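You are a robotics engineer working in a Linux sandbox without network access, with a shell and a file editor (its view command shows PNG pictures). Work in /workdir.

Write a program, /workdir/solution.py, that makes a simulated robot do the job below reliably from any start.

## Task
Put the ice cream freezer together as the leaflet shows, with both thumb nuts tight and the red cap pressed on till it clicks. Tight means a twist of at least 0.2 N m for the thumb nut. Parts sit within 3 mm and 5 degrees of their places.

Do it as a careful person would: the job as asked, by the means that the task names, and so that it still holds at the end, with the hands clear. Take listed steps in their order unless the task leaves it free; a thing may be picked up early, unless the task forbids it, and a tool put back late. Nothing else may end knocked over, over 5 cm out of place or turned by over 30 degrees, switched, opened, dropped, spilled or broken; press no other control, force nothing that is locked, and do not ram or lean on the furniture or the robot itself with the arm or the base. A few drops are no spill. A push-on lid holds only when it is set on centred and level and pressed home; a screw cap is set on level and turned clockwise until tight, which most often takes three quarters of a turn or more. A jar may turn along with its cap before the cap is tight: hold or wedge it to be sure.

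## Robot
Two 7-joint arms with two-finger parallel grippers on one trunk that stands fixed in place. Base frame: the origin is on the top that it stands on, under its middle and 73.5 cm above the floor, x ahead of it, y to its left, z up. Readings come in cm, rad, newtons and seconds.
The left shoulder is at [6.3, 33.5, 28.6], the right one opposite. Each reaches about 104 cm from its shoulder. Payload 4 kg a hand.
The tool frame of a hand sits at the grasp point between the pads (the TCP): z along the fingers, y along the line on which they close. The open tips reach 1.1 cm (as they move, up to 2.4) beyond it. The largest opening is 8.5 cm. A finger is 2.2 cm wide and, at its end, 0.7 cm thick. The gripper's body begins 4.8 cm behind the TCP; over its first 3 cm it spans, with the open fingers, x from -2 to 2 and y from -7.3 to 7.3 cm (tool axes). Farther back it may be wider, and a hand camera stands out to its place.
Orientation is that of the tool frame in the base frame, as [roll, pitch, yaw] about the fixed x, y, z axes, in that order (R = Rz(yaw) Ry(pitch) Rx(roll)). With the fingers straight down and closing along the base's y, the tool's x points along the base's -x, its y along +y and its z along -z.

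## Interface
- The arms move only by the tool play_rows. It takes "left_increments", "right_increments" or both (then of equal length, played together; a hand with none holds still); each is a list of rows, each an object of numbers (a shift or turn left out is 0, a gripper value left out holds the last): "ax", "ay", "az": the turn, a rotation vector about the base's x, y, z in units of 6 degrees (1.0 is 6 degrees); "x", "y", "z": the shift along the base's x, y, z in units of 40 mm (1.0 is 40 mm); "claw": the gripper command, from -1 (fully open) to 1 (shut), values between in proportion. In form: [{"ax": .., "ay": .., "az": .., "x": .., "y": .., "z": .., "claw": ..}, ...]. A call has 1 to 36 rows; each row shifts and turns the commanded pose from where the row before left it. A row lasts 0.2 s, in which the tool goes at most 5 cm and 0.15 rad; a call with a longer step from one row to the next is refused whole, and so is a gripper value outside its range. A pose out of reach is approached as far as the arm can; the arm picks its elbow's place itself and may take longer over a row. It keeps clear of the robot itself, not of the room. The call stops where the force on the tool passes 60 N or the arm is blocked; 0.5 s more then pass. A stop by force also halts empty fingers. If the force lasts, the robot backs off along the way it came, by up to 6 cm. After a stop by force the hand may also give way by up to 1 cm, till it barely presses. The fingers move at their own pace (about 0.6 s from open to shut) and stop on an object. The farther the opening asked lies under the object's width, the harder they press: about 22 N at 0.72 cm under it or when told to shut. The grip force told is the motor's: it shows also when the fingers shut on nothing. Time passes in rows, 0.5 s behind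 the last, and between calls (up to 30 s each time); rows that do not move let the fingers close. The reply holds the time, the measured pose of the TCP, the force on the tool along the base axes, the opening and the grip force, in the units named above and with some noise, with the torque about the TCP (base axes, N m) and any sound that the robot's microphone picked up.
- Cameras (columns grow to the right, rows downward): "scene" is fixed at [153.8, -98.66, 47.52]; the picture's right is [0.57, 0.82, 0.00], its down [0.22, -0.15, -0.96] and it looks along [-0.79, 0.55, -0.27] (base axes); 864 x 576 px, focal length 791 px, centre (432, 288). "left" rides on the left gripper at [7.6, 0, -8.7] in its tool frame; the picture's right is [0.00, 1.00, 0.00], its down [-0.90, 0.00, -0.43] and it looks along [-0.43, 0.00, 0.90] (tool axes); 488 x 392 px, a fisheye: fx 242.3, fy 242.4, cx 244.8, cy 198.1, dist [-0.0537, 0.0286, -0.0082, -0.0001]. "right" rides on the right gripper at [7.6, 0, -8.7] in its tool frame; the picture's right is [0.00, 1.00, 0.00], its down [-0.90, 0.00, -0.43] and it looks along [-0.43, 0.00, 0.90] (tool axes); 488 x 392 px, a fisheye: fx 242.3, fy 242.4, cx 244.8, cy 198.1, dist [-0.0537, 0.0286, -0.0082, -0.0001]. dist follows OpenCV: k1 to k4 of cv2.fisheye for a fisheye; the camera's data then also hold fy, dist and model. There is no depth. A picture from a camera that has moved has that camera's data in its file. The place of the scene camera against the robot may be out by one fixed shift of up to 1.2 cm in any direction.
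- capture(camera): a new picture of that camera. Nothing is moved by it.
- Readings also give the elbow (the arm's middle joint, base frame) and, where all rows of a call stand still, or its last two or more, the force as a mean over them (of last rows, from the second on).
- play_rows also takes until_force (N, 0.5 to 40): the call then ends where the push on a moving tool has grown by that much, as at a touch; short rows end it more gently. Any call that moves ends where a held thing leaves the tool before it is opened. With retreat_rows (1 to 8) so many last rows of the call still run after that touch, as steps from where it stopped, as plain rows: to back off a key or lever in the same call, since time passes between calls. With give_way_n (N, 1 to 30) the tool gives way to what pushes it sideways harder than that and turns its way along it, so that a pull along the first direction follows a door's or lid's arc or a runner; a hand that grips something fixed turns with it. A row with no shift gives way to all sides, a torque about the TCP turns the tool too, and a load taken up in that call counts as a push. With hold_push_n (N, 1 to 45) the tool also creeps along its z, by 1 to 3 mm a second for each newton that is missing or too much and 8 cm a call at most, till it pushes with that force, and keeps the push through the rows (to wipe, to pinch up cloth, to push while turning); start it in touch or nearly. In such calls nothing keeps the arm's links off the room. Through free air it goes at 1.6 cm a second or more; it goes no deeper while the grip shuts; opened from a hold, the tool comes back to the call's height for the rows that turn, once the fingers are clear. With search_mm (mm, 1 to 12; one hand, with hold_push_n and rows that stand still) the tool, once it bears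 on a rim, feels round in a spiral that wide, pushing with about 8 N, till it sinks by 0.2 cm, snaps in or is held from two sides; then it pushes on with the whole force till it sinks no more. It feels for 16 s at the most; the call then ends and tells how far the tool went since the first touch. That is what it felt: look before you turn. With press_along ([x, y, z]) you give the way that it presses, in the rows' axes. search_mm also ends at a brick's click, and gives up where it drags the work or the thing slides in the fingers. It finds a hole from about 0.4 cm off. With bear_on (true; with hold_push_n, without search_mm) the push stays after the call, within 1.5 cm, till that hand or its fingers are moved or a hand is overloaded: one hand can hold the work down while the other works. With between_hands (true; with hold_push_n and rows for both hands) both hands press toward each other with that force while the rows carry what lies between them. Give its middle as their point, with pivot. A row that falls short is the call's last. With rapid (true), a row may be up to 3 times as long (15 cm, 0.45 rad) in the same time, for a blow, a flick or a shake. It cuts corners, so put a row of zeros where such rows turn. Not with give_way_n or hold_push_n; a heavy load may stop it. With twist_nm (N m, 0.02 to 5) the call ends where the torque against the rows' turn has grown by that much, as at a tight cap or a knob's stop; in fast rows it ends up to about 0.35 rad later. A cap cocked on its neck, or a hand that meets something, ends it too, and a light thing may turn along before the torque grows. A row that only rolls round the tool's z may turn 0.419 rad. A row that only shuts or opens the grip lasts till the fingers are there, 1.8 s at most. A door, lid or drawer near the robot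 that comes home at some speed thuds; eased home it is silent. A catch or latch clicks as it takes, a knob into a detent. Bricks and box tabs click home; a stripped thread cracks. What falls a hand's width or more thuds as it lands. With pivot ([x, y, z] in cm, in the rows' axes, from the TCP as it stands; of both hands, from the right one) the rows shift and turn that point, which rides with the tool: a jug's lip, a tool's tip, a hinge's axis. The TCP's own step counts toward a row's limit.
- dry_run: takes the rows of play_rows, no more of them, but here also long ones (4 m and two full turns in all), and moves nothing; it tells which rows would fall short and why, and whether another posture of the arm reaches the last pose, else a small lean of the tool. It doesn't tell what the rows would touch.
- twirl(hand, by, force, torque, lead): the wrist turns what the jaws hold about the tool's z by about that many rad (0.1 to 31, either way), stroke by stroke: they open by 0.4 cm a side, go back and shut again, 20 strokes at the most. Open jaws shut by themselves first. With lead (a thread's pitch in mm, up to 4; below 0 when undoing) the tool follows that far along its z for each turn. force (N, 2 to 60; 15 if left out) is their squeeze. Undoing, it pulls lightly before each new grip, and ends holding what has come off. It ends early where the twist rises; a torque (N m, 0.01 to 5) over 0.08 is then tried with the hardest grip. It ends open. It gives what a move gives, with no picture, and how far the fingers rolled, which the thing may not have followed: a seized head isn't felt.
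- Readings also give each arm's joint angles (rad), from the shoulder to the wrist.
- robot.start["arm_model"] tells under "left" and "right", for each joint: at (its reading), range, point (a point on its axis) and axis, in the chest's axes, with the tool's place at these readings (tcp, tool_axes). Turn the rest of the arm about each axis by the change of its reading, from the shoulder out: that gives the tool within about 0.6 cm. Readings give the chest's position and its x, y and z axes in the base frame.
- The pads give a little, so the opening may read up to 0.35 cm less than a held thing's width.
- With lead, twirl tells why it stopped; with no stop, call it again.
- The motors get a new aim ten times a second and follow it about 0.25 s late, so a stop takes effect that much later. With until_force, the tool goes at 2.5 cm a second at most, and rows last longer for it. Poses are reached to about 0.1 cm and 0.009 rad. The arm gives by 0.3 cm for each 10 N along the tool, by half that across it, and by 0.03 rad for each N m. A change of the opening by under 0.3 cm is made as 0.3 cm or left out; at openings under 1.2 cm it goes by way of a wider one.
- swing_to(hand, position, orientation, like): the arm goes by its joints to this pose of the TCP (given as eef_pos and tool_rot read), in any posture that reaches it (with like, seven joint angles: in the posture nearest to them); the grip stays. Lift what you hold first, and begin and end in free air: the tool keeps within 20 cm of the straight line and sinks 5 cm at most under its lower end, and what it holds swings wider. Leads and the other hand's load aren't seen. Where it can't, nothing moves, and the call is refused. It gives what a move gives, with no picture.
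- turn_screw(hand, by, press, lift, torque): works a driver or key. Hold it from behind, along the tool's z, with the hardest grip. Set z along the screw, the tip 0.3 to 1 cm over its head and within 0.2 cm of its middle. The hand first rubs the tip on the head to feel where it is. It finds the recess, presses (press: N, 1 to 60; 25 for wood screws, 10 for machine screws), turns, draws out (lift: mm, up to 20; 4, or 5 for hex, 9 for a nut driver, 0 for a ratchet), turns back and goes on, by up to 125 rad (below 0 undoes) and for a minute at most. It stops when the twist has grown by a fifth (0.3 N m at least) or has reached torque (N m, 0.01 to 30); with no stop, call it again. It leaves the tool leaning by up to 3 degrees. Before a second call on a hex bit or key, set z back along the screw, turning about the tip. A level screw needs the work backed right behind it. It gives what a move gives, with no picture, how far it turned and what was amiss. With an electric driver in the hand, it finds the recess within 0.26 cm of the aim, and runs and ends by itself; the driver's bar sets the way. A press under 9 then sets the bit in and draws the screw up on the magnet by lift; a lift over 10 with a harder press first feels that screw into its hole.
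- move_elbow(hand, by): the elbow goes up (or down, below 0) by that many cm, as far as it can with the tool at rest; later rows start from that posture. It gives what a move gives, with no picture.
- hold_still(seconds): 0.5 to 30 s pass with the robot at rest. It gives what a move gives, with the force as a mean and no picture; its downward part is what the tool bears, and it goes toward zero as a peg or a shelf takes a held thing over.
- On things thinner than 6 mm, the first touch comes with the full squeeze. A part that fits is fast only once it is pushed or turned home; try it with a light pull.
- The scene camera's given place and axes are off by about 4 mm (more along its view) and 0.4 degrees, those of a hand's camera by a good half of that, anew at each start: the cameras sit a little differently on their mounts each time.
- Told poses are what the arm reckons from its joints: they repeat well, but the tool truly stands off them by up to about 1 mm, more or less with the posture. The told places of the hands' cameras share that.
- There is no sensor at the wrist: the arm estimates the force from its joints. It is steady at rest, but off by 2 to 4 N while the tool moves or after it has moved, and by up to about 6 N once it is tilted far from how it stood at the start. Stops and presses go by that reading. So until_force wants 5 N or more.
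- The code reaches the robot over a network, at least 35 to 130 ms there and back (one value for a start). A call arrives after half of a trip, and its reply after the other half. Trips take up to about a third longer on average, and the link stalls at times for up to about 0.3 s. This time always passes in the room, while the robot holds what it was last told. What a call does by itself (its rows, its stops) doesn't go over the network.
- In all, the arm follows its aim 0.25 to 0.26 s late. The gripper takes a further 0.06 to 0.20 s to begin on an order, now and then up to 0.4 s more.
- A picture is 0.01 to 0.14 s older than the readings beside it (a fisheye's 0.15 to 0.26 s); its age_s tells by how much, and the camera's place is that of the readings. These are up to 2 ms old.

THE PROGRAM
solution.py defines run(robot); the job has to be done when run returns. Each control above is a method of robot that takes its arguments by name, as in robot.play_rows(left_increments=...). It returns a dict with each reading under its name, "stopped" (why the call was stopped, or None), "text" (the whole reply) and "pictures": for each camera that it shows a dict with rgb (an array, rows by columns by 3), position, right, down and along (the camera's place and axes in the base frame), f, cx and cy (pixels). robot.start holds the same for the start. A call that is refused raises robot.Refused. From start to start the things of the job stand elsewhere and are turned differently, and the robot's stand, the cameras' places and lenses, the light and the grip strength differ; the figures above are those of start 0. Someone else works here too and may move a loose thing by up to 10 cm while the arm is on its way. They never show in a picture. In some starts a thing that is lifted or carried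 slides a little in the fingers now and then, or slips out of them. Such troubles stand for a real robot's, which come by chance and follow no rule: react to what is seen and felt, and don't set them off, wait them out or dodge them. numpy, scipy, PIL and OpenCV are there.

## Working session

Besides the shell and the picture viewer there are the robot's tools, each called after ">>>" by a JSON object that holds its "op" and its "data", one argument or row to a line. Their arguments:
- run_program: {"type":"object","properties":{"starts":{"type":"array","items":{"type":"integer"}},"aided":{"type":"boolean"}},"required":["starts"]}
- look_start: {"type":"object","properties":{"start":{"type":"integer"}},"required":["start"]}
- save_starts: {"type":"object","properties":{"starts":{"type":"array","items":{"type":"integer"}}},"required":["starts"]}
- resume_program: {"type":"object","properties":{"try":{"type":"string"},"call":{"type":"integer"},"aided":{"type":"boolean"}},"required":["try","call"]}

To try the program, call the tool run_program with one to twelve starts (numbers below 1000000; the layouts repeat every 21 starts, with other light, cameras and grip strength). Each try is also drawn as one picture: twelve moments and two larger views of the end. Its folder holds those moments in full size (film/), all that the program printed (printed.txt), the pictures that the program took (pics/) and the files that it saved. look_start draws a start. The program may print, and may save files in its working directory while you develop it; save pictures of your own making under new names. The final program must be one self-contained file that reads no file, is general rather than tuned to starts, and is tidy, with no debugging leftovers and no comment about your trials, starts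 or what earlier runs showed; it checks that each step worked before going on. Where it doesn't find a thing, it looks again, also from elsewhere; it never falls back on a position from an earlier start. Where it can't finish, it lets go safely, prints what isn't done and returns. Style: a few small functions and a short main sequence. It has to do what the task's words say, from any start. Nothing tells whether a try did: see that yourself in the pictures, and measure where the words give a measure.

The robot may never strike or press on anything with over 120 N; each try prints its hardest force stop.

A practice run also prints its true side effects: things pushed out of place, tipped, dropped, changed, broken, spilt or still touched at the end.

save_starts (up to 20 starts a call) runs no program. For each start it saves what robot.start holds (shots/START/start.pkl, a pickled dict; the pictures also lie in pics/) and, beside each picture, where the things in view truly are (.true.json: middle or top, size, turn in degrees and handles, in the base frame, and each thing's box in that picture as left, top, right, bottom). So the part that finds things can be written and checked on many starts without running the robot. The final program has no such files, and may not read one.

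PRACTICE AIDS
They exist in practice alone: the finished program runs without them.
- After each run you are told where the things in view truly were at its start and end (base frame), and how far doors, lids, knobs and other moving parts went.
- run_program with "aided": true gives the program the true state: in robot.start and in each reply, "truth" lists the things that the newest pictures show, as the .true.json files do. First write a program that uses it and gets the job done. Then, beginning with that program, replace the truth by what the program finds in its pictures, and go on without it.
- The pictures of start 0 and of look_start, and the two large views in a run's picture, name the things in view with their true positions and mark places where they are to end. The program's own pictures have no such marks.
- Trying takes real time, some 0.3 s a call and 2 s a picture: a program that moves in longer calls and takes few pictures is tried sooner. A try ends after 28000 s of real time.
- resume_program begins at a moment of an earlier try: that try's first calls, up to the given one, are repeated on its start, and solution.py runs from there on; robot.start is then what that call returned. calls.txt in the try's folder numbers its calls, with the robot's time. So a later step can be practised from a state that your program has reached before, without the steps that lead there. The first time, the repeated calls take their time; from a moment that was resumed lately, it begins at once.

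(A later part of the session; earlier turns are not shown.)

```bash
cd /workdir && cat src/a_geometry.py src/b_parts.py
```

```text
"""Assemble the ice cream freezer with the right arm and its hand camera.

Every part is found by its colours, measured by fitting its edges in several
pictures, stood upright if need be, and lowered into place by sight and touch.
Lengths are in cm, angles in rad, and poses are 4 x 4 matrices in the base frame.
"""
from copy import copy
from functools import cached_property, lru_cache
from itertools import islice, product

import cv2
import numpy as np
from scipy.linalg import block_diag
from scipy.spatial.transform import Rotation

X, Y, Z = np.eye(3)


class Trouble(Exception):
    """A step did not go as planned; the text says how."""


class Failure(Exception):
    """The job cannot be finished; the text says why."""


# ---------------------------------------------------------------- geometry

def unit(v):
    v = np.asarray(v, float)
    return v / np.maximum(np.linalg.norm(v, axis=-1, keepdims=True), 1e-12)


def pose(place=(0, 0, 0), axes=np.eye(3)):
    """One pose or a stack of poses from places and rotation matrices."""
    place = np.asarray(place, float)
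    T = np.zeros(np.broadcast_shapes(place.shape[:-1], axes.shape[:-2]) + (4, 4))
    T[..., :3, :3], T[..., :3, 3], T[..., 3, 3] = axes, place, 1
    return T


def turn(vector):
    """The pose that turns about the origin by a rotation vector."""
    return pose(axes=Rotation.from_rotvec(vector.reshape(-1, 3)).as_matrix().reshape(vector.shape + (3,)))


def nudge(step):
    """The pose for a shift and a rotation vector, given as six numbers."""
    return pose(step[..., :3]) @ turn(step[..., 3:])


def step_of(T):
    return np.concatenate([T[..., :3, 3], Rotation.from_matrix(T[..., :3, :3]).as_rotvec()], -1)


def step_change(T):
    """The matrix that carries a small nudge from the frame T into the frame that T is given in."""
    axes = T[:3, :3]
    return np.block([[axes, np.cross(T[:3, 3], axes, axis=0)], [np.zeros((3, 3)), axes]])


def inverse(T):
    return np.linalg.inv(T)


def apply(T, points):
    return points @ T[..., :3, :3].swapaxes(-1, -2) + T[..., None, :3, 3]


def tilt_of(T):
    return np.arccos(np.clip(T[..., 2, 2], -1, 1))


def yaw_of(T):
    return np.arctan2(T[..., 1, 0], T[..., 0, 0])


def level(T):
    """The pose turned upright by the shortest way."""
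    axis = unit(np.cross(T[:3, 2], Z) + 1e-9 * T[:3, 0])
    return pose(T[:3, 3], (turn(axis * tilt_of(T)) @ T)[:3, :3])


def line(start, end, count):
    """Poses along the straight way from one pose to another."""
    share = np.linspace(0, 1, count)[:, None]
    axes = (turn(share * step_of(end @ inverse(start))[3:]) @ start)[:, :3, :3]
    return pose(start[:3, 3] + share * (end - start)[:3, 3], axes)


def around(count, start=0.0):
    return start + 2 * np.pi * np.arange(count) / count


def cheapest(costs):
    """The indices of the finite costs, the lowest first."""
    order = np.argsort(costs, axis=None)[:np.isfinite(costs).sum()]
    return zip(*np.unravel_index(order, costs.shape))


def spread_out(points, count):
    """An order of points in which each of the first ones lies as far as can be from those before it."""
    first, gaps = [], np.full(len(points), np.inf)
    for _ in range(count):
        first.append(gaps.argmax())
        gaps = np.minimum(gaps, np.linalg.norm(points - points[first[-1]], axis=1))
    return np.concatenate([first, np.flatnonzero(gaps)])


# ---------------------------------------------------------------- shapes

SAMPLES = 150
SIDES = np.array([(np.sqrt(1 - z * z) * np.cos(2.4 * k), np.sqrt(1 - z * z) * np.sin(2.4 * k), z)
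                  for k, z in enumerate(np.linspace(-0.997, 0.997, 300))])


class Hull:
    """A convex body of one colour, spanned by level rings of corners."""

    def __init__(self, colour, rings):
        rings = np.array(rings, float)
        ends = np.broadcast_to(rings[[0, -1]].mean(1, keepdims=True), (2,) + rings.shape[1:])
        self.colour, self.grid = colour, np.concatenate([ends[:1], rings, ends[1:]])
        self.beside = np.roll(self.grid, -1, 1)
        self.normals = unit(np.cross(self.beside[1:] - self.grid[:-1], self.grid[1:] - self.beside[:-1]))
        planes = np.dstack([self.normals, -(self.normals * self.grid[1:]).sum(2)]).reshape(-1, 4)
        self.planes = np.unique(planes.round(5), axis=0)

    def distance(self, points):
        return (points @ self.planes[:, :3].T + self.planes[:, 3]).max(-1)

    def crossing(self, starts, ways):
        """Where rays enter and leave the body; they miss it if they leave first."""
        slope = ways @ self.planes[:, :3].T + 1e-9
        at = -(starts @ self.planes[:, :3].T + self.planes[:, 3]) / slope
        return np.where(slope < 0, at, 0).max(1), np.where(slope > 0, at, np.inf).min(1)

    def edges(self, facing=1):
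        """Each edge's two ends and the normals of its two faces; a bore's walls face inward."""
        normals = self.normals.copy()
        normals[1:-1] *= facing
        rims = self.grid[1:-1], self.beside[1:-1], normals[:-1], normals[1:]
        ribs = self.grid[1:-2], self.grid[2:-1], np.roll(normals, 1, 1)[1:-1], normals[1:-1]
        return np.concatenate([np.stack(kind, 2).reshape(-1, 4, 3) for kind in (rims, ribs)])

    def scatter(self, density, rng):
        """Points strewn evenly over the surface, and their normals."""
        a, b, c, d = self.grid[:-1], self.beside[:-1], self.beside[1:], self.grid[1:]
        corners = np.concatenate([np.stack(three, 2).reshape(-1, 3, 3) for three in ((a, b, c), (a, c, d))])
        area = np.linalg.norm(np.cross(*(corners[:, 1:] - corners[:, :1]).swapaxes(0, 1)), axis=1).cumsum() / 2
        chosen = np.searchsorted(area, np.arange(0.5, area[-1] * density) / density)
        points = np.einsum("nk,nkd->nd", rng.dirichlet([1, 1, 1], len(chosen)), corners[chosen])
        return points, np.tile(self.normals.reshape(-1, 3), (2, 1))[chosen]


def lathe(colour, profile, sides=32, x=0.0, start=0.0):
    """A round or many-sided hull from (radius, height) pairs."""
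    return Hull(colour, [[(x + r * np.cos(a), r * np.sin(a), z) for a in around(sides, start)] for r, z in profile])


def rod(colour, radius, bottom, top, **options):
    return lathe(colour, [(radius, bottom), (radius, top)], **options)


def box(colour, xs, ys, zs, lean=(0, 0)):
    """A box between pairs of bounds; lean shifts its top."""
    (x0, x1), (y0, y1) = sorted(xs), sorted(ys)
    ring = np.array([(x0, y0, 0), (x1, y0, 0), (x1, y1, 0), (x0, y1, 0)])
    return Hull(colour, [ring + (0, 0, zs[0]), ring + (*lean, zs[1])])


class Body:
    """Convex solids, each given as a Hull or as a pair of a Hull and its bore."""

    def __init__(self, *solids):
        self.solids = [solid if isinstance(solid, tuple) else (solid, None) for solid in solids]
        self.corners = np.concatenate([hull.grid[1:-1].reshape(-1, 3) for hull, _ in self.solids])
        self.middle = (self.corners.min(0) + self.corners.max(0)) / 2
        self.radius = np.linalg.norm(self.corners - self.middle, axis=1).max()

    def distance(self, points):
        """How far points lie outside the material, at least; below zero inside it."""
        return np.min([np.maximum(hull.distance(points), -bore.distance(points)) if bore else hull.distance(points)
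                       for hull, bore in self.solids], axis=0)

    def hides(self, points, eye):
        """Which points the body hides from an eye."""
        hidden = np.zeros(len(points), bool)
        for hull, bore in self.solids:
            enter, leave = hull.crossing(points, eye - points)
            hit = enter < np.minimum(leave, 1)
            if bore:
                free_from, free_to = bore.crossing(points, eye - points)
                hit &= (free_from > enter + 1e-4) | (free_to < np.minimum(leave, 1) - 1e-4)
            hidden |= hit
        return hidden


class Shape(Body):
    """A body with points along its edges and on its surface, to be matched with pictures."""

    def __init__(self, main_colour, *solids):
        super().__init__(*solids)
        self.main_colour = main_colour
        self._trace_edges(spacing=np.clip(self.radius / 35, 0.1, 0.6))
        self._cover_surface(density=np.clip(150 / self.radius ** 2, 0.3, 30))
        self.cloud = np.concatenate([self.skin, self.edge[self.sharp]])

    def _trace_edges(self, spacing):
        edges = np.concatenate([body.edges(facing) for hull, bore in self.solids
                                for body, facing in ((hull, 1), (bore, -1)) if body])
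        counts = np.ceil(np.linalg.norm(edges[:, 1] - edges[:, 0], axis=1) / spacing).astype(int)
        share = np.concatenate([(np.arange(n) + 0.5) / n for n in counts])[:, None]
        start, end, left, right = np.repeat(edges, counts, axis=0).swapaxes(0, 1)
        points = start + share * (end - start)
        bare = self.distance(points + 0.04 * unit(left + right)) > 0
        self.edge, self.tangent = points[bare], unit(end - start)[bare]
        self.faces = np.stack([left, right])[:, bare]
        self.sharp = (left * right).sum(1)[bare] < 0.8

    def _cover_surface(self, density):
        rng, rows = np.random.default_rng(0), []
        for hull, bore in self.solids:
            for body, facing in ((hull, 1), (bore, -1)) if bore else ((hull, 1),):
                points, normals = body.scatter(density, rng)
                rows.append(np.column_stack([points, facing * normals, np.full(len(points), body.colour)]))
        rows = rng.permutation(np.concatenate(rows))
        outside, inside = (self.distance(rows[:, :3] + side * rows[:, 3:6]) for side in (0.02, -0.02))
        rows = rows[(outside > 0) & (inside < 0)]
        rows = rows[spread_out(rows[:, :6] * [1, 1, 1, *[0.3] * 3], SAMPLES)]
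        self.skin, self.normal, self.colour = rows[:, :3], rows[:, 3:6], rows[:, 6].astype(int)
        self.area = len(rows) / density

    def near(self, point, radius):
        """The same shape with only its edges near a point."""
        part, kept = copy(self), np.linalg.norm(self.edge - point, axis=1) < radius
        part.edge, part.tangent, part.faces, part.sharp = self.edge[kept], self.tangent[kept], self.faces[:, kept], self.sharp[kept]
        return part

    @cached_property
    def seen(self):
        """How much of each of the first surface points shows toward each of the SIDES."""
        points, normals = self.skin[:SAMPLES], self.normal[:SAMPLES]
        return np.array([(normals * unit(eye - points)).sum(1).clip(0) * ~self.hides(points + 0.02 * normals, eye)
                         for eye in self.middle + (20 + self.radius) * SIDES])


class Thing:
    """A shape with a name and a pose; the pose is None while it has not been found."""

    def __init__(self, name, shape, place=None):
        self.name, self.shape, self.pose = name, shape, place

    @property
    def centre(self):
        return self.pose[:3] @ np.append(self.shape.middle, 1)

    def hides(self, points, eye):
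        local = apply(inverse(self.pose), np.vstack([points, eye]))
        aside = np.cross(unit(local[:-1] - local[-1]), self.shape.middle - local[-1])
        hidden = np.linalg.norm(aside, axis=1) < self.shape.radius
        hidden[hidden] = self.shape.hides(local[:-1][hidden], local[-1])
        return hidden


# ---------------------------------------------------------------- the parts and the robot

BLUE, WOOD, PINE, GREEN, RED, BRASS, CREAM, STEEL, TIN, WHITE, BROWN, BLACK = range(12)
BOTH = (1, -1)
BOARD_TOP, STUD_X = 1.2, 9.9
HEXAGON = {"sides": 6, "start": np.pi / 2}


def paddle(half, top, across=False):
    """One open frame of the dasher, with its foot."""
    bars = [((-3.7, 3.7), (0, 0.8)), ((-half, half), (top - 0.63, top))]
    bars += [((side * half, side * (half - 0.96)), (0, top)) for side in BOTH]
    return [box(WHITE, *((span, (-0.34, 0.34))[::-1 if across else 1]), heights) for span, heights in bars]


BOARD = Shape(BLUE, box(BLUE, (-36, 36), (-16.5, 16.5), (0, BOARD_TOP)))
TUB = Shape(PINE, (lathe(WOOD, [(7.6, 0), (8.6, 13.04)], 16), lathe(PINE, [(6.8, 1.4), (7.67, 13.04)], 16)),
            *[box(GREEN, (side * 8.48, side * 11.32), (-1.41, 1.41), (10.95, 15.1)) for side in BOTH],
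            *[rod(STEEL, 0.41, 15.1, 17.52, sides=16, x=side * STUD_X) for side in BOTH])
CAN = Shape(TIN, (rod(TIN, 4.3, 0, 12.24), rod(BLACK, 3.98, 0.4, 12.24)))
DASHER = Shape(WHITE, *paddle(3.7, 10), *paddle(2.39, 7, across=True), rod(STEEL, 0.53, 0, 15.62, sides=16),
               rod(STEEL, 0.51, 15.62, 17.12, **HEXAGON), rod(STEEL, 0.36, 17.12, 18.16, sides=16))
LID = Shape(CREAM, (rod(CREAM, 4.77, 0, 1.12), rod(CREAM, 4.4, 0, 0.8)),
            (rod(CREAM, 1.36, 1.12, 2.3), rod(BLACK, 0.58, 1.12, 2.3)))
BRIDGE = Shape(GREEN, (rod(GREEN, 1.57, 1.0, 2.17), rod(BLACK, 0.58, 1.0, 2.17)),
               *[(box(GREEN, (0, side * 11.28), (-1.58, 1.58), (0, 1.0)), rod(BLACK, 0.44, 0, 1.0, x=side * STUD_X))
                 for side in BOTH])
NUT = Shape(BRASS, *[(rod(BRASS, radius, *heights), rod(BLACK, 0.385, *heights))
                     for radius, heights in ((0.82, (0, 0.52)), (1.39, (0.52, 1.47)))])
CRANK = Shape(GREEN, (rod(GREEN, 1.26, 0, 1.6, **HEXAGON), rod(BLACK, 0.52, 0, 1.6, **HEXAGON)),
              box(GREEN, (1.0, 7.1), (-0.64, 0.64), (0, 0.62)),
              lathe(BROWN, [(0.54, 0.62), (0.97, 2.8), (1.16, 4.2), (1.08, 5.1), (0.69, 5.66)], 24, x=6.2))
CAP = Shape(RED, (lathe(RED, [(0.95, 0), (0.99, 1.37), (0.59, 1.8)]), rod(RED, 0.38, 0, 1.0)))

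TABLE = np.array([(-15, -45, 0), (102, 2, 0)])
LEAFLET_SIDE = Body(box(WHITE, (35, 115), (-1, 45), (0, 28), lean=(0, 10)))
MAST = Shape(BLACK, box(BLACK, (-11, 8), (-4.5, 4.5), (0, 12)), box(BLACK, (-2.5, 2), (-2, 2), (10, 70), lean=(-11, 0)))
PEDESTAL = Shape(WHITE, rod(WHITE, 4.8, 0, 22, sides=16), rod(WHITE, 6.5, 22, 34, sides=16))
CAMERA = np.array([7.6, 0, -8.7])
FULL_OPENING = 8.5
MAKESHIFT = 3  # the cost from which a grasp only serves to bring a part to a better place
DOWN = turn(np.pi * Y)


def tip_reach(opening):
    """How far the finger tips stand beyond the TCP; they swing on an arc."""
    return min(np.sqrt(5.715 ** 2 - (opening / 2 - 0.49) ** 2) - 3.2, 2.44)


@lru_cache(None)
def gripper_body(opening):
    """The fingers and the palm in the tool frame."""
    inner, tip = opening / 2, tip_reach(opening)
    finger = [(1.1, (inner, inner + 0.7), (tip - 3.75, tip)), (1.1, (inner + 0.7, inner + 1.25), (tip - 4.4, tip - 0.6)),
              (1.9, (inner, max(inner + 3.3, 6.3)), (-10, tip - 4))]
    return Body(*[box(BLACK, (-half, half), side * np.array(ys), zs) for half, ys, zs in finger for side in BOTH],
                box(BLACK, (-2, 2), (-4.2, 4.2), (-10, -4.8)))


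@lru_cache(None)
def hand_body(opening):
    """The gripper with its camera and the wrist behind it."""
    return Body(*gripper_body(opening).solids, box(BLACK, (-5.6, 9.7), (-2, 2), (-12, -8.3)),
                box(BLACK, (3.5, 8.5), (-4.5, 4.5), (-17.5, -12)),
                rod(WHITE, 4.0, -17, -10, sides=8), rod(WHITE, 5.2, -36, -17, sides=8))


def pinch(width, height, bite, yaws, cost=0, x=0, asides=(0,), flat=False):
    """The grasps of one place on a part, from all sides: the tool's pose on the part, the width and a cost for each.

    The finger tips pass the place by the bite; less of it, or a hold off the pads' middle, costs more.
    A flat pinch takes the part by its top and bottom.
    """
    yaw, aside, lean, less, off = np.transpose(list(product(yaws, asides, around(24), (0, 0.3, 0.6), (0, 0.6, -0.6))))[..., None]
    places = pose((x, 0, height)) @ turn(flat * np.pi / 2 * X) @ turn(yaw * Z) @ pose(aside * Y)
    tools = places @ turn(lean * Y) @ DOWN @ pose(off * X + (bite - less - tip_reach(width)) * Z)
    return tools, np.full(len(tools), width), (cost + 4 * less + MAKESHIFT * (off != 0))[:, 0]


class Part(Thing):
    """A loose part. It is seated on a spot of a part or the tub, at a height over the tub's foot.

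    One that slides down the dasher's shaft on its way there follows the shaft's tip down to a height over its seat.
    Within its slack over the seat there is nothing left that it could catch on.
    """

    def __init__(self, name, shape, spot, height, yaws, *pinches, guide=None, slack=0.35):
        super().__init__(name, shape)
        self.stages = ([guide] if guide else []) + [(spot, 0.0)]
        self.spot, self.height, self.yaws, self.slack, self.mounted = spot, height, yaws, slack, False
        self.grasps, self.widths, self.costs = map(np.concatenate, zip(*pinches))

    def seats(self, tub):
        """The poses in which it is in its place."""
        return pose(self.spot.place + (tub.pose[2, 3] + self.height) * Z) @ turn((yaw_of(tub.pose) + self.yaws)[:, None] * Z)


class Spot:
    """A point on a thing, with the edges round it by which it is measured."""

    def __init__(self, thing, point, radius):
        self.thing, self.point, self.edges = thing, np.array([*point, 1]), thing.shape.near(point, radius)

    @property
    def place(self):
        return self.thing.pose[:3] @ self.point * (X + Y)


def freezer():
    """The tub, and its parts in the leaflet's order."""
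    tub, any_way, lengthwise, walls = Thing("tub", TUB), around(24), around(2), (4.15, -4.15)
    middle = Spot(tub, (0, 0, 13), 20)
    can = Part("can", CAN, middle, 1.4, any_way, pinch(0.4, 11, 1.4, around(12), asides=walls),
               pinch(0.4, 11.8, 0.8, around(12), MAKESHIFT, asides=walls), slack=3)
    mouth = Spot(can, (0, 0, 12), 5)
    dasher = Part("dasher", DASHER, mouth, 1.8, lengthwise, pinch(1.08, 13.2, 1.3, around(24)),
                  pinch(1.08, 11.7, 0.9, around(24), MAKESHIFT), slack=3)
    tip = Spot(dasher, (0, 0, 17), 2.5)
    lid = Part("lid", LID, mouth, 12.8, any_way, pinch(2.75, 1.8, 0.45, around(24)),
               pinch(0.37, 0.4, 0.15, around(12), MAKESHIFT, asides=(4.58, -4.58)), guide=(tip, 2.2))
    bridge = Part("bridge", BRIDGE, middle, 15.2, lengthwise, pinch(3.2, 0.6, 0.3, lengthwise),
                  pinch(3.04, 1.65, 0.45, around(12), MAKESHIFT), pinch(2.17, 1.08, 1, lengthwise, MAKESHIFT, flat=True), guide=(tip, 3.0))
    nuts = [Part(f"{name} thumb nut", NUT, Spot(tub, (side * STUD_X, 0, 17), 4), 16.9, any_way, pinch(2.65, 1, 0.6, around(24)),
                 pinch(1.47, 0.73, 0.8, lengthwise, MAKESHIFT, flat=True)) for name, side in zip(("first", "second"), BOTH)]
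    crank = Part("crank", CRANK, tip, 17.4, lengthwise, pinch(2.52, 0.95, 0.6, lengthwise),
                 pinch(2.18, 1.2, 0.4, around(6, np.pi / 6), MAKESHIFT), pinch(2.2, 4.2, 0.7, around(12), MAKESHIFT, x=6.2),
                 pinch(1.6, 0.8, 0.9, lengthwise, MAKESHIFT, flat=True))
    cap = Part("red cap", CAP, tip, 19.2, any_way, pinch(2.0, 1, 0.55, around(24)),
               pinch(1.8, 0.9, 0.6, lengthwise, MAKESHIFT, flat=True))
    return tub, [can, dasher, lid, bridge, *nuts, crank, cap]
```

```bash
cd /workdir && cat src/c_vision.py
```

```text
# ---------------------------------------------------------------- pictures

GOOD_FIT, FAIR_FIT = 0.56, 0.4
SHADES = {  # each colour as it runs from deep shade to glare, in RGB
    BLUE: [(35, 52, 75), (70, 100, 135), (91, 129, 168), (111, 154, 190), (160, 195, 225)],
    WOOD: [(70, 48, 28), (134, 96, 58), (165, 126, 78), (195, 158, 102), (222, 200, 165)],
    PINE: [(12, 3, 1), (50, 18, 4), (100, 52, 13), (141, 88, 35), (190, 135, 75)],
    GREEN: [(10, 29, 22), (30, 64, 46), (44, 90, 64), (67, 110, 88), (165, 190, 172)],
    RED: [(48, 7, 11), (92, 16, 18), (144, 26, 24), (175, 50, 48), (210, 125, 125)],
    BRASS: [(150, 90, 10), (95, 55, 5), (37, 29, 6), (78, 57, 9), (125, 94, 20), (200, 168, 55), (255, 230, 95),
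            (254, 252, 200), (255, 255, 255)],
    CREAM: [(110, 104, 72), (154, 143, 102), (192, 186, 140), (215, 209, 163), (245, 240, 204), (232, 218, 160),
            (205, 190, 130), (160, 143, 90)],
    STEEL: [(33, 41, 52), (50, 62, 78), (75, 84, 95), (110, 110, 112), (205, 205, 208)],
    TIN: [(3, 3, 3), (20, 21, 22), (26, 39, 54), (48, 66, 90), (71, 98, 130), (100, 118, 138), (170, 175, 182), (252, 252, 255),
          (160, 157, 152), (97, 97, 100), (92, 79, 69), (42, 50, 62)],
    WHITE: [(85, 85, 85), (120, 120, 120), (152, 152, 150), (185, 186, 185), (235, 235, 233)],
    BROWN: [(26, 10, 7), (52, 23, 12), (89, 44, 23), (123, 68, 45), (165, 118, 98)],
    BLACK: [(2, 2, 2), (8, 8, 7), (16, 17, 16), (30, 31, 29), (60, 60, 57)],
}


@lru_cache(None)
def colour_evidence():
    """For each RGB value (in steps of 8), how much it speaks for each colour against board and table: -1 to 1.

    One more row at the end stands for pixels that tell nothing.
    """
    rgb = 8.0 * np.indices((32, 32, 32)).reshape(3, -1).T + 3.5
    to_tints = np.array([[0.4, 0.4, 0.4], [0.7, 0, -0.7], [0.9, -1.8, 0.9]]).T
    likeness = np.zeros((len(rgb), len(SHADES)))
    for colour, shades in SHADES.items():
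        for shade in np.concatenate([np.linspace(a, b, 5) for a, b in zip(shades, shades[1:])]):
            spread = 5 + 0.06 * shade.mean()
            likeness[:, colour] += (1 + (((rgb - shade) @ to_tints / spread) ** 2).sum(1) / 6) ** -4.5 / spread ** 3
    ground = 2 * likeness[:, [BLUE, WOOD]].sum(1, keepdims=True) - 2 * likeness * np.isin(list(SHADES), (BLUE, WOOD)) + 2e-5
    return np.vstack([(likeness - ground) / (likeness + ground), np.zeros(len(SHADES))]).astype(np.float32)


def camera_pose(picture):
    axes = np.column_stack([picture["right"], picture["down"], picture["along"]])
    return pose(picture["position"], Rotation.from_matrix(axes).as_matrix())


class View:
    """One picture of the hand's fisheye camera. Its riders are the hand and what that held, as they stood."""

    def __init__(self, picture, riders, mount):
        self.told, self.riders, self.mount = camera_pose(picture), riders, mount
        self.focal, self.centre = np.array([picture["f"], picture["fy"]]), np.array([picture["cx"], picture["cy"]])
        self.lens = np.append(picture["dist"][::-1], 1)
        self.image = cv2.GaussianBlur(picture["rgb"].astype(np.float32), (0, 0), 0.7)

    @property
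    def camera(self):
        return self.told @ self.mount

    @property
    def eye(self):
        return self.camera[:3, 3]

    def from_hand(self):
        """The same view in the tool frame."""
        view, hand = copy(self), self.riders[0]
        view.told, view.riders = inverse(hand.pose) @ self.told, [Thing(hand.name, hand.shape, pose())]
        return view

    def pixels(self, local):
        aside = np.maximum(np.hypot(local[..., 0], local[..., 1]), 1e-9)
        angle = np.minimum(np.arctan2(aside, local[..., 2]), 1.4)
        return local[..., :2] * (angle * np.polyval(self.lens, angle ** 2) / aside)[..., None] * self.focal + self.centre

    def project(self, points, T=np.eye(4)):
        """The pixels of points that are given in the frame T."""
        return self.pixels(apply(inverse(self.camera) @ T, points))

    def shows(self, pixels):
        inside = (pixels > 4).all(-1) & (pixels < np.array(self.image.shape[1::-1]) - 5).all(-1)
        return inside & (np.linalg.norm((pixels - self.centre) / self.focal, axis=-1) < 1)

    def silhouette(self, things):
        mask = np.zeros(self.image.shape[:2], np.uint8)
        for thing in things:
            for hull, _ in thing.shape.solids:
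                ends = hull.edges()[:, :2]
                pixels = self.project(np.linspace(ends[:, 0], ends[:, 1], 5).reshape(-1, 3), thing.pose)
                if self.shows(pixels).any():
                    cv2.fillConvexPoly(mask, cv2.convexHull(np.int32(pixels.round())), 1)
        return cv2.dilate(mask, None) > 0

    def colour_codes(self, known):
        """Each pixel's row in colour_evidence, with the hand, the known things and the leaflet's paper blanked out."""
        codes = self.image.astype(int) // 8 @ [1024, 32, 1]
        paper = self.silhouette([Thing("leaflet", LEAFLET_SIDE, pose())]) & (colour_evidence()[codes, WHITE] > -0.5)
        unseen = ~self.shows(np.dstack(np.indices(codes.shape)[::-1])) | self.silhouette([*self.riders, *known])
        return np.where(paper | unseen, -1, codes)

    def nearest_edges(self, pixels, across, reach):
        """How far across from some pixels the picture has its edge, and how clear that is (0 to 1)."""
        steps, along = np.arange(-reach - 1, reach + 1.01, 0.5), across[:, ::-1] * [1, -1]
        strips = [(pixels + side * along)[:, None] + steps[:, None] * across[:, None] for side in (-1, 0, 1)]
        profile = np.mean([cv2.remap(self.image, strip.astype(np.float32), None, cv2.INTER_CUBIC) for strip in strips], 0)
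        slope = np.linalg.norm(profile[:, 2:] - profile[:, :-2], axis=2)
        before, here, after, steps = slope[:, :-2], slope[:, 1:-1], slope[:, 2:], steps[2:-2]
        merit = ((here >= before) & (here > after)) * np.sqrt(here) * np.exp(-(steps / reach) ** 2)
        best = np.arange(len(pixels)), merit.argmax(1)
        offsets = steps[best[1]] + 0.25 * (before - after)[best] / np.minimum((before - 2 * here + after)[best], -1e-6)
        return np.where(merit[best] > 0, offsets, reach), np.clip((here[best] - 3) / 12, 0, 1) * (merit[best] > 0)


def outline(shape, T, view, others):
    """Which edge points of a shape a view shows, and how much each counts: the contour most."""
    eye = apply(inverse(T), view.eye[None])[0]
    left, right = (shape.faces * unit(eye - shape.edge)).sum(2)
    chosen = np.flatnonzero((left * right < 0) | (shape.sharp & (np.minimum(left, right) > 0.15)))
    chosen = chosen[view.shows(view.project(shape.edge[chosen], T))]
    points = shape.edge[chosen] + 0.04 * unit(shape.faces[:, chosen].sum(0))
    hidden = shape.hides(points, eye)
    for other in (*view.riders, *others):
        hidden |= other.hides(apply(T, points), view.eye)
    chosen = chosen[~hidden]
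    return chosen, np.where((left * right)[chosen] < 0, 1, 0.3)


def edge_misfit(shape, T, view, chosen, reach):
    """The picture's edges against the shape's: offsets in pixels, clearness, and their change with a nudge of T."""
    points = shape.edge[chosen]
    pixels = view.project(points, T)
    slopes = np.stack([view.project(points + 0.01 * axis, T) - pixels for axis in np.eye(3)], 1) / 0.01
    across = unit(np.einsum("nk,nkd->nd", shape.tangent[chosen], slopes))[:, ::-1] * [1, -1]
    by_shift = np.einsum("nkd,nd->nk", slopes, across)
    return *view.nearest_edges(pixels, across, reach), np.hstack([by_shift, np.cross(points, by_shift)])


def refine(shape, T, views, others, doubt, reaches=(4, 3, 2, 1.5, 1.5), calibrate=False):
    """Fit a pose to the edges in some views, staying within its doubt.

    Returns the pose and the share of its outline that lies on edges. With calibrate, the camera's mount is fitted too.
    """
    doubts = block_diag(doubt, doubt_of((0.25, 0.25, 0.5), 0.004) * (1 if calibrate else 1e-4))
    stiffness = inverse(doubts @ doubts.T)
    start, share = T, 0.0
    for count, reach in enumerate(reaches):
        if count % 2 == 0:
            outlines = [outline(shape, T, view, others) for view in views]
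        gone = np.append(step_of(inverse(start) @ T), step_of(views[0].mount) * calibrate)
        matrix, pull, matched, total = stiffness.copy(), -stiffness @ gone, 0.0, 20.0
        for view, (chosen, counts) in zip(views, outlines):
            if len(chosen):
                offsets, clearness, slopes = edge_misfit(shape, T, view, chosen, reach)
                slopes = np.hstack([slopes, -slopes @ step_change(inverse(T) @ view.camera)])
                weights = 2 * counts * clearness / (1 + (3 * offsets / reach) ** 2) ** 2
                matrix, pull = matrix + slopes.T * weights @ slopes, pull + slopes.T * weights @ offsets
                matched, total = matched + counts * clearness @ np.exp(-offsets ** 2), total + counts.sum()
        step, share = np.linalg.solve(matrix, pull), matched / total
        T = T @ nudge(step[:6])
        if calibrate:
            views[0].mount[:] = views[0].mount @ nudge(step[6:])
    return T, share


def refit(shape, T, views, others, doubt, tries=20, enough=GOOD_FIT):
    """Like refine, but a fit that is not good enough is tried again from other starts, up to three times its doubt away."""
    best = refine(shape, T, views, others, doubt)
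    for step in np.random.default_rng(0).uniform(-1, 1, (tries, 6)) * np.linspace(1.5, 3, tries)[:, None]:
        if best[1] < enough:
            best = max(best, refine(shape, T @ nudge(doubt @ step), views, others, doubt, (8, 6, 4, 3, 2, 1.5, 1.5)),
                       key=lambda fit: fit[1] - 0.002 * np.sum(np.linalg.solve(doubt, step_of(inverse(T) @ fit[0])) ** 2))
    return best


def doubt_of(shift, spin, frame=np.eye(4)):
    """How unsure a pose is, as a matrix: by some cm along and some rad about the axes of a frame that is given in it."""
    return step_change(frame) * np.maximum([*np.broadcast_to(shift, 3), *np.broadcast_to(spin, 3)], 1e-3)


# ---------------------------------------------------------------- finding a shape in pictures

STANDING, LYING, TUMBLED = Z, Y, X + Y + Z  # the ways to lie, each given by the shape's axes about which it may turn


class Search:
    """Looks for a shape between two corners in some views: by its colours first, then by its edges.

    Between corners that are above the table, it may lie in or on the known things.
    """

    def __init__(self, shape, low, high, views, known, board):
        self.shape, self.low, self.high = shape, np.array(low, float), np.array(high, float)
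        self.views, self.known, self.board, self.aloft = views, known, board, self.low[2] > 0
        self.codes = [view.colour_codes([thing for thing in known if thing.shape is shape or not self.aloft]) for view in views]
        self.rng = np.random.default_rng(len(views))

    def evidence(self, points, poses, colours):
        """For each view, how well its pixels agree with the colours of points, and how near these are."""
        for view, codes in zip(self.views, self.codes):
            local = apply(inverse(view.camera) @ poses, points)
            column, row = np.moveaxis((view.pixels(local) + 0.5).astype(int), -1, 0)
            found = codes[row.clip(0, len(codes) - 1), column.clip(0, codes.shape[1] - 1)]
            yield colour_evidence()[found, colours], 900 / np.einsum("...k,...k", local, local).clip(100)

    def votes(self, points):
        """How many views show the shape's main colour at points, less those that do not."""
        return sum(agreement for agreement, _ in self.evidence(points, pose(), self.shape.main_colour))

    def coverage(self, poses, count=SAMPLES):
        """How much of the pictures the shape at each pose covers: with the right colours less the wrong, and in all."""
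        shape, right, whole = self.shape, 0, 1e-6
        centres = apply(poses, shape.middle[None])[:, 0]
        for view, (agreement, nearness) in zip(self.views, self.evidence(shape.skin[:count], poses, shape.colour[:count])):
            side = (np.einsum("nk,nkd->nd", view.eye - centres, poses[:, :3, :3]) @ SIDES.T).argmax(1)
            sizes = nearness * shape.seen[side, :count]
            right = right + (sizes * np.maximum(agreement, 0.4 * agreement)).mean(1)
            whole = whole + (sizes * (agreement != 0)).mean(1)
        return right - np.linalg.norm(centres - centres.clip(self.low, self.high), axis=1), whole

    def settle(self, poses, aloft):
        """The poses, set down on the board or the table; a share of them may stay aloft."""
        corners = apply(poses, self.shape.corners[::1 + len(self.shape.corners) // 70])
        lift = (ground_height(self.board, corners) - corners[..., 2]).max(-1)
        return pose(np.where(self.rng.random(lift.shape) < aloft + self.aloft, lift.clip(0), lift)[..., None] * Z) @ poses

    def seeds(self, way):
        """Poses strewn over the places that show the shape's main colour."""
        shape, rng, count = self.shape, self.rng, 3000 if way is TUMBLED else 1500
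        points = rng.uniform(self.low, self.high, (int(np.clip(30 * np.prod(self.high - self.low) / shape.area, 1e4, 1e5)), 3))
        odds = self.votes(points).clip(0.03, 3) ** 4
        spots = rng.choice(points, count, p=odds / odds.sum())
        turns = turn(rng.uniform(0, 7, (count, 1)) * Z) @ turn(np.pi / 2 * (way is LYING) * X)
        if way is TUMBLED:
            turns = pose(axes=Rotation.random(count, rng).as_matrix())
        poses = pose(spots) @ turns @ pose(-rng.choice(shape.skin[shape.colour == shape.main_colour], count))
        return self.settle(poses, 0.3 * (way is TUMBLED))

    def shaken(self, poses, scale, way):
        """Each pose changed at random about the shape's middle."""
        shape, size = self.shape, poses.shape[:-2] + (6,)
        steps = self.rng.normal(size=size) * self.rng.random(size) ** 2 * scale * [*[shape.radius ** 0.7] * 3, *way]
        return self.settle(poses @ pose(shape.middle) @ nudge(steps) @ pose(-shape.middle), 0.4 * (way is TUMBLED))

    def improve(self, poses, scale, way):
        """For each pose, the best of some random changes to it, and its merit."""
        changed = self.shaken(np.repeat(poses[:, None], 24, 1), scale, way)
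        changed[:, 0] = poses
        merits = self.coverage(changed.reshape(-1, 4, 4))[0].reshape(-1, 24)
        return changed[np.arange(len(poses)), merits.argmax(1)], merits.max(1)

    def candidates(self, way):
        """Some unlike poses in one way to lie that agree well with the colours."""
        poses, count = self.seeds(way), 6 if way is TUMBLED else 4
        merits = self.coverage(poses, SAMPLES // 3)[0]
        for keep, scale in zip((60, 60, 40, 30, 24, 24, 24, 20, 20, 20), np.geomspace(0.9, 0.12, 10)):
            poses, merits = self.improve(poses[np.argsort(-merits)[:keep]], scale, way)
        poses = poses[np.argsort(-merits)[:3 * count]]
        return poses[spread_out(apply(poses, self.shape.radius * np.array([0 * Z, Z])).reshape(-1, 6), count)[:count]]

    def fit(self, T, loose):
        """A pose fitted to the edges, after its quality (0 to 1), which also weighs its colours and whether there is room for it."""
        radius = self.shape.radius
        doubt = doubt_of(0.3 * radius ** 0.5 * np.array([1, 1, loose]), 0.3 * np.array([loose, loose, 1]))
        T, share = refine(self.shape, T, self.views, self.known, doubt, np.geomspace(3.5 + 0.6 * min(radius, 20), 1.5, 6))
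        right, whole = self.coverage(T[None])
        skin = apply(T, self.shape.skin[:SAMPLES])
        gaps = [thing.shape.distance(apply(inverse(thing.pose), skin)) for thing in (self.board, *self.known)]
        sunk = np.mean(np.min([skin[:, 2], *gaps], 0) < -0.3)
        return share * np.clip(0.5 + right[0] / whole[0], 0, 1) * max(1 - 2 * sunk, 0) * (1 - 0.02 * tilt_of(T)), T

    def best(self, loose, patience):
        """The likeliest pose after its quality; a poor one is shaken and fitted again. What is loose may lie any way up."""
        shape, ways = self.shape, (STANDING, LYING, TUMBLED) if loose else (STANDING,)
        fits = [self.fit(T, loose) for way in ways for T in self.candidates(way)]
        flip = pose(shape.middle) @ turn(np.pi * X) @ pose(-shape.middle)
        fits += [self.fit(T @ flip, loose) for _, T in fits if loose]
        for _ in range(patience):
            fits.sort(key=lambda fit: -fit[0])
            if fits[0][0] < GOOD_FIT:
                fits.append(self.fit(self.shaken(fits[int(4 * self.rng.random() ** 2)][1], 3 / shape.radius ** 0.85, ways[-1]), loose))
        return max(fits, key=lambda fit: fit[0])


def find_board(views, known):
    """The pose of the board, from its blue as seen from above, and how well it fits."""
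    grid = np.dstack(np.meshgrid(*(np.arange(low, high, 0.5) for low, high in TABLE.T[:2]), BOARD_TOP))
    blue = cv2.morphologyEx(np.uint8(Search(BOARD, *TABLE, views, known, None).votes(grid) > 0.5), cv2.MORPH_OPEN, np.ones((5, 5)))
    centre, size, angle = cv2.minAreaRect(np.float32(grid[blue > 0, :2]))
    T = pose([*centre, 0]) @ turn(np.radians(angle + 90 * (size[0] < size[1])) * Z)
    return refine(BOARD, T, views, known, doubt_of(X + Y, 0.1 * Z), np.geomspace(14, 2, 8))


def within_rim(board, points):
    """How far points lie within the board's rim, as seen from above."""
    return (BOARD.corners.max(0) - np.abs(apply(inverse(board.pose), points)))[..., :2].min(-1)


def ground_height(board, points):
    """The height of the board or the bare table under points."""
    return 0 * points[..., 2] if board.pose is None else BOARD_TOP * (within_rim(board, points) > 0)
```

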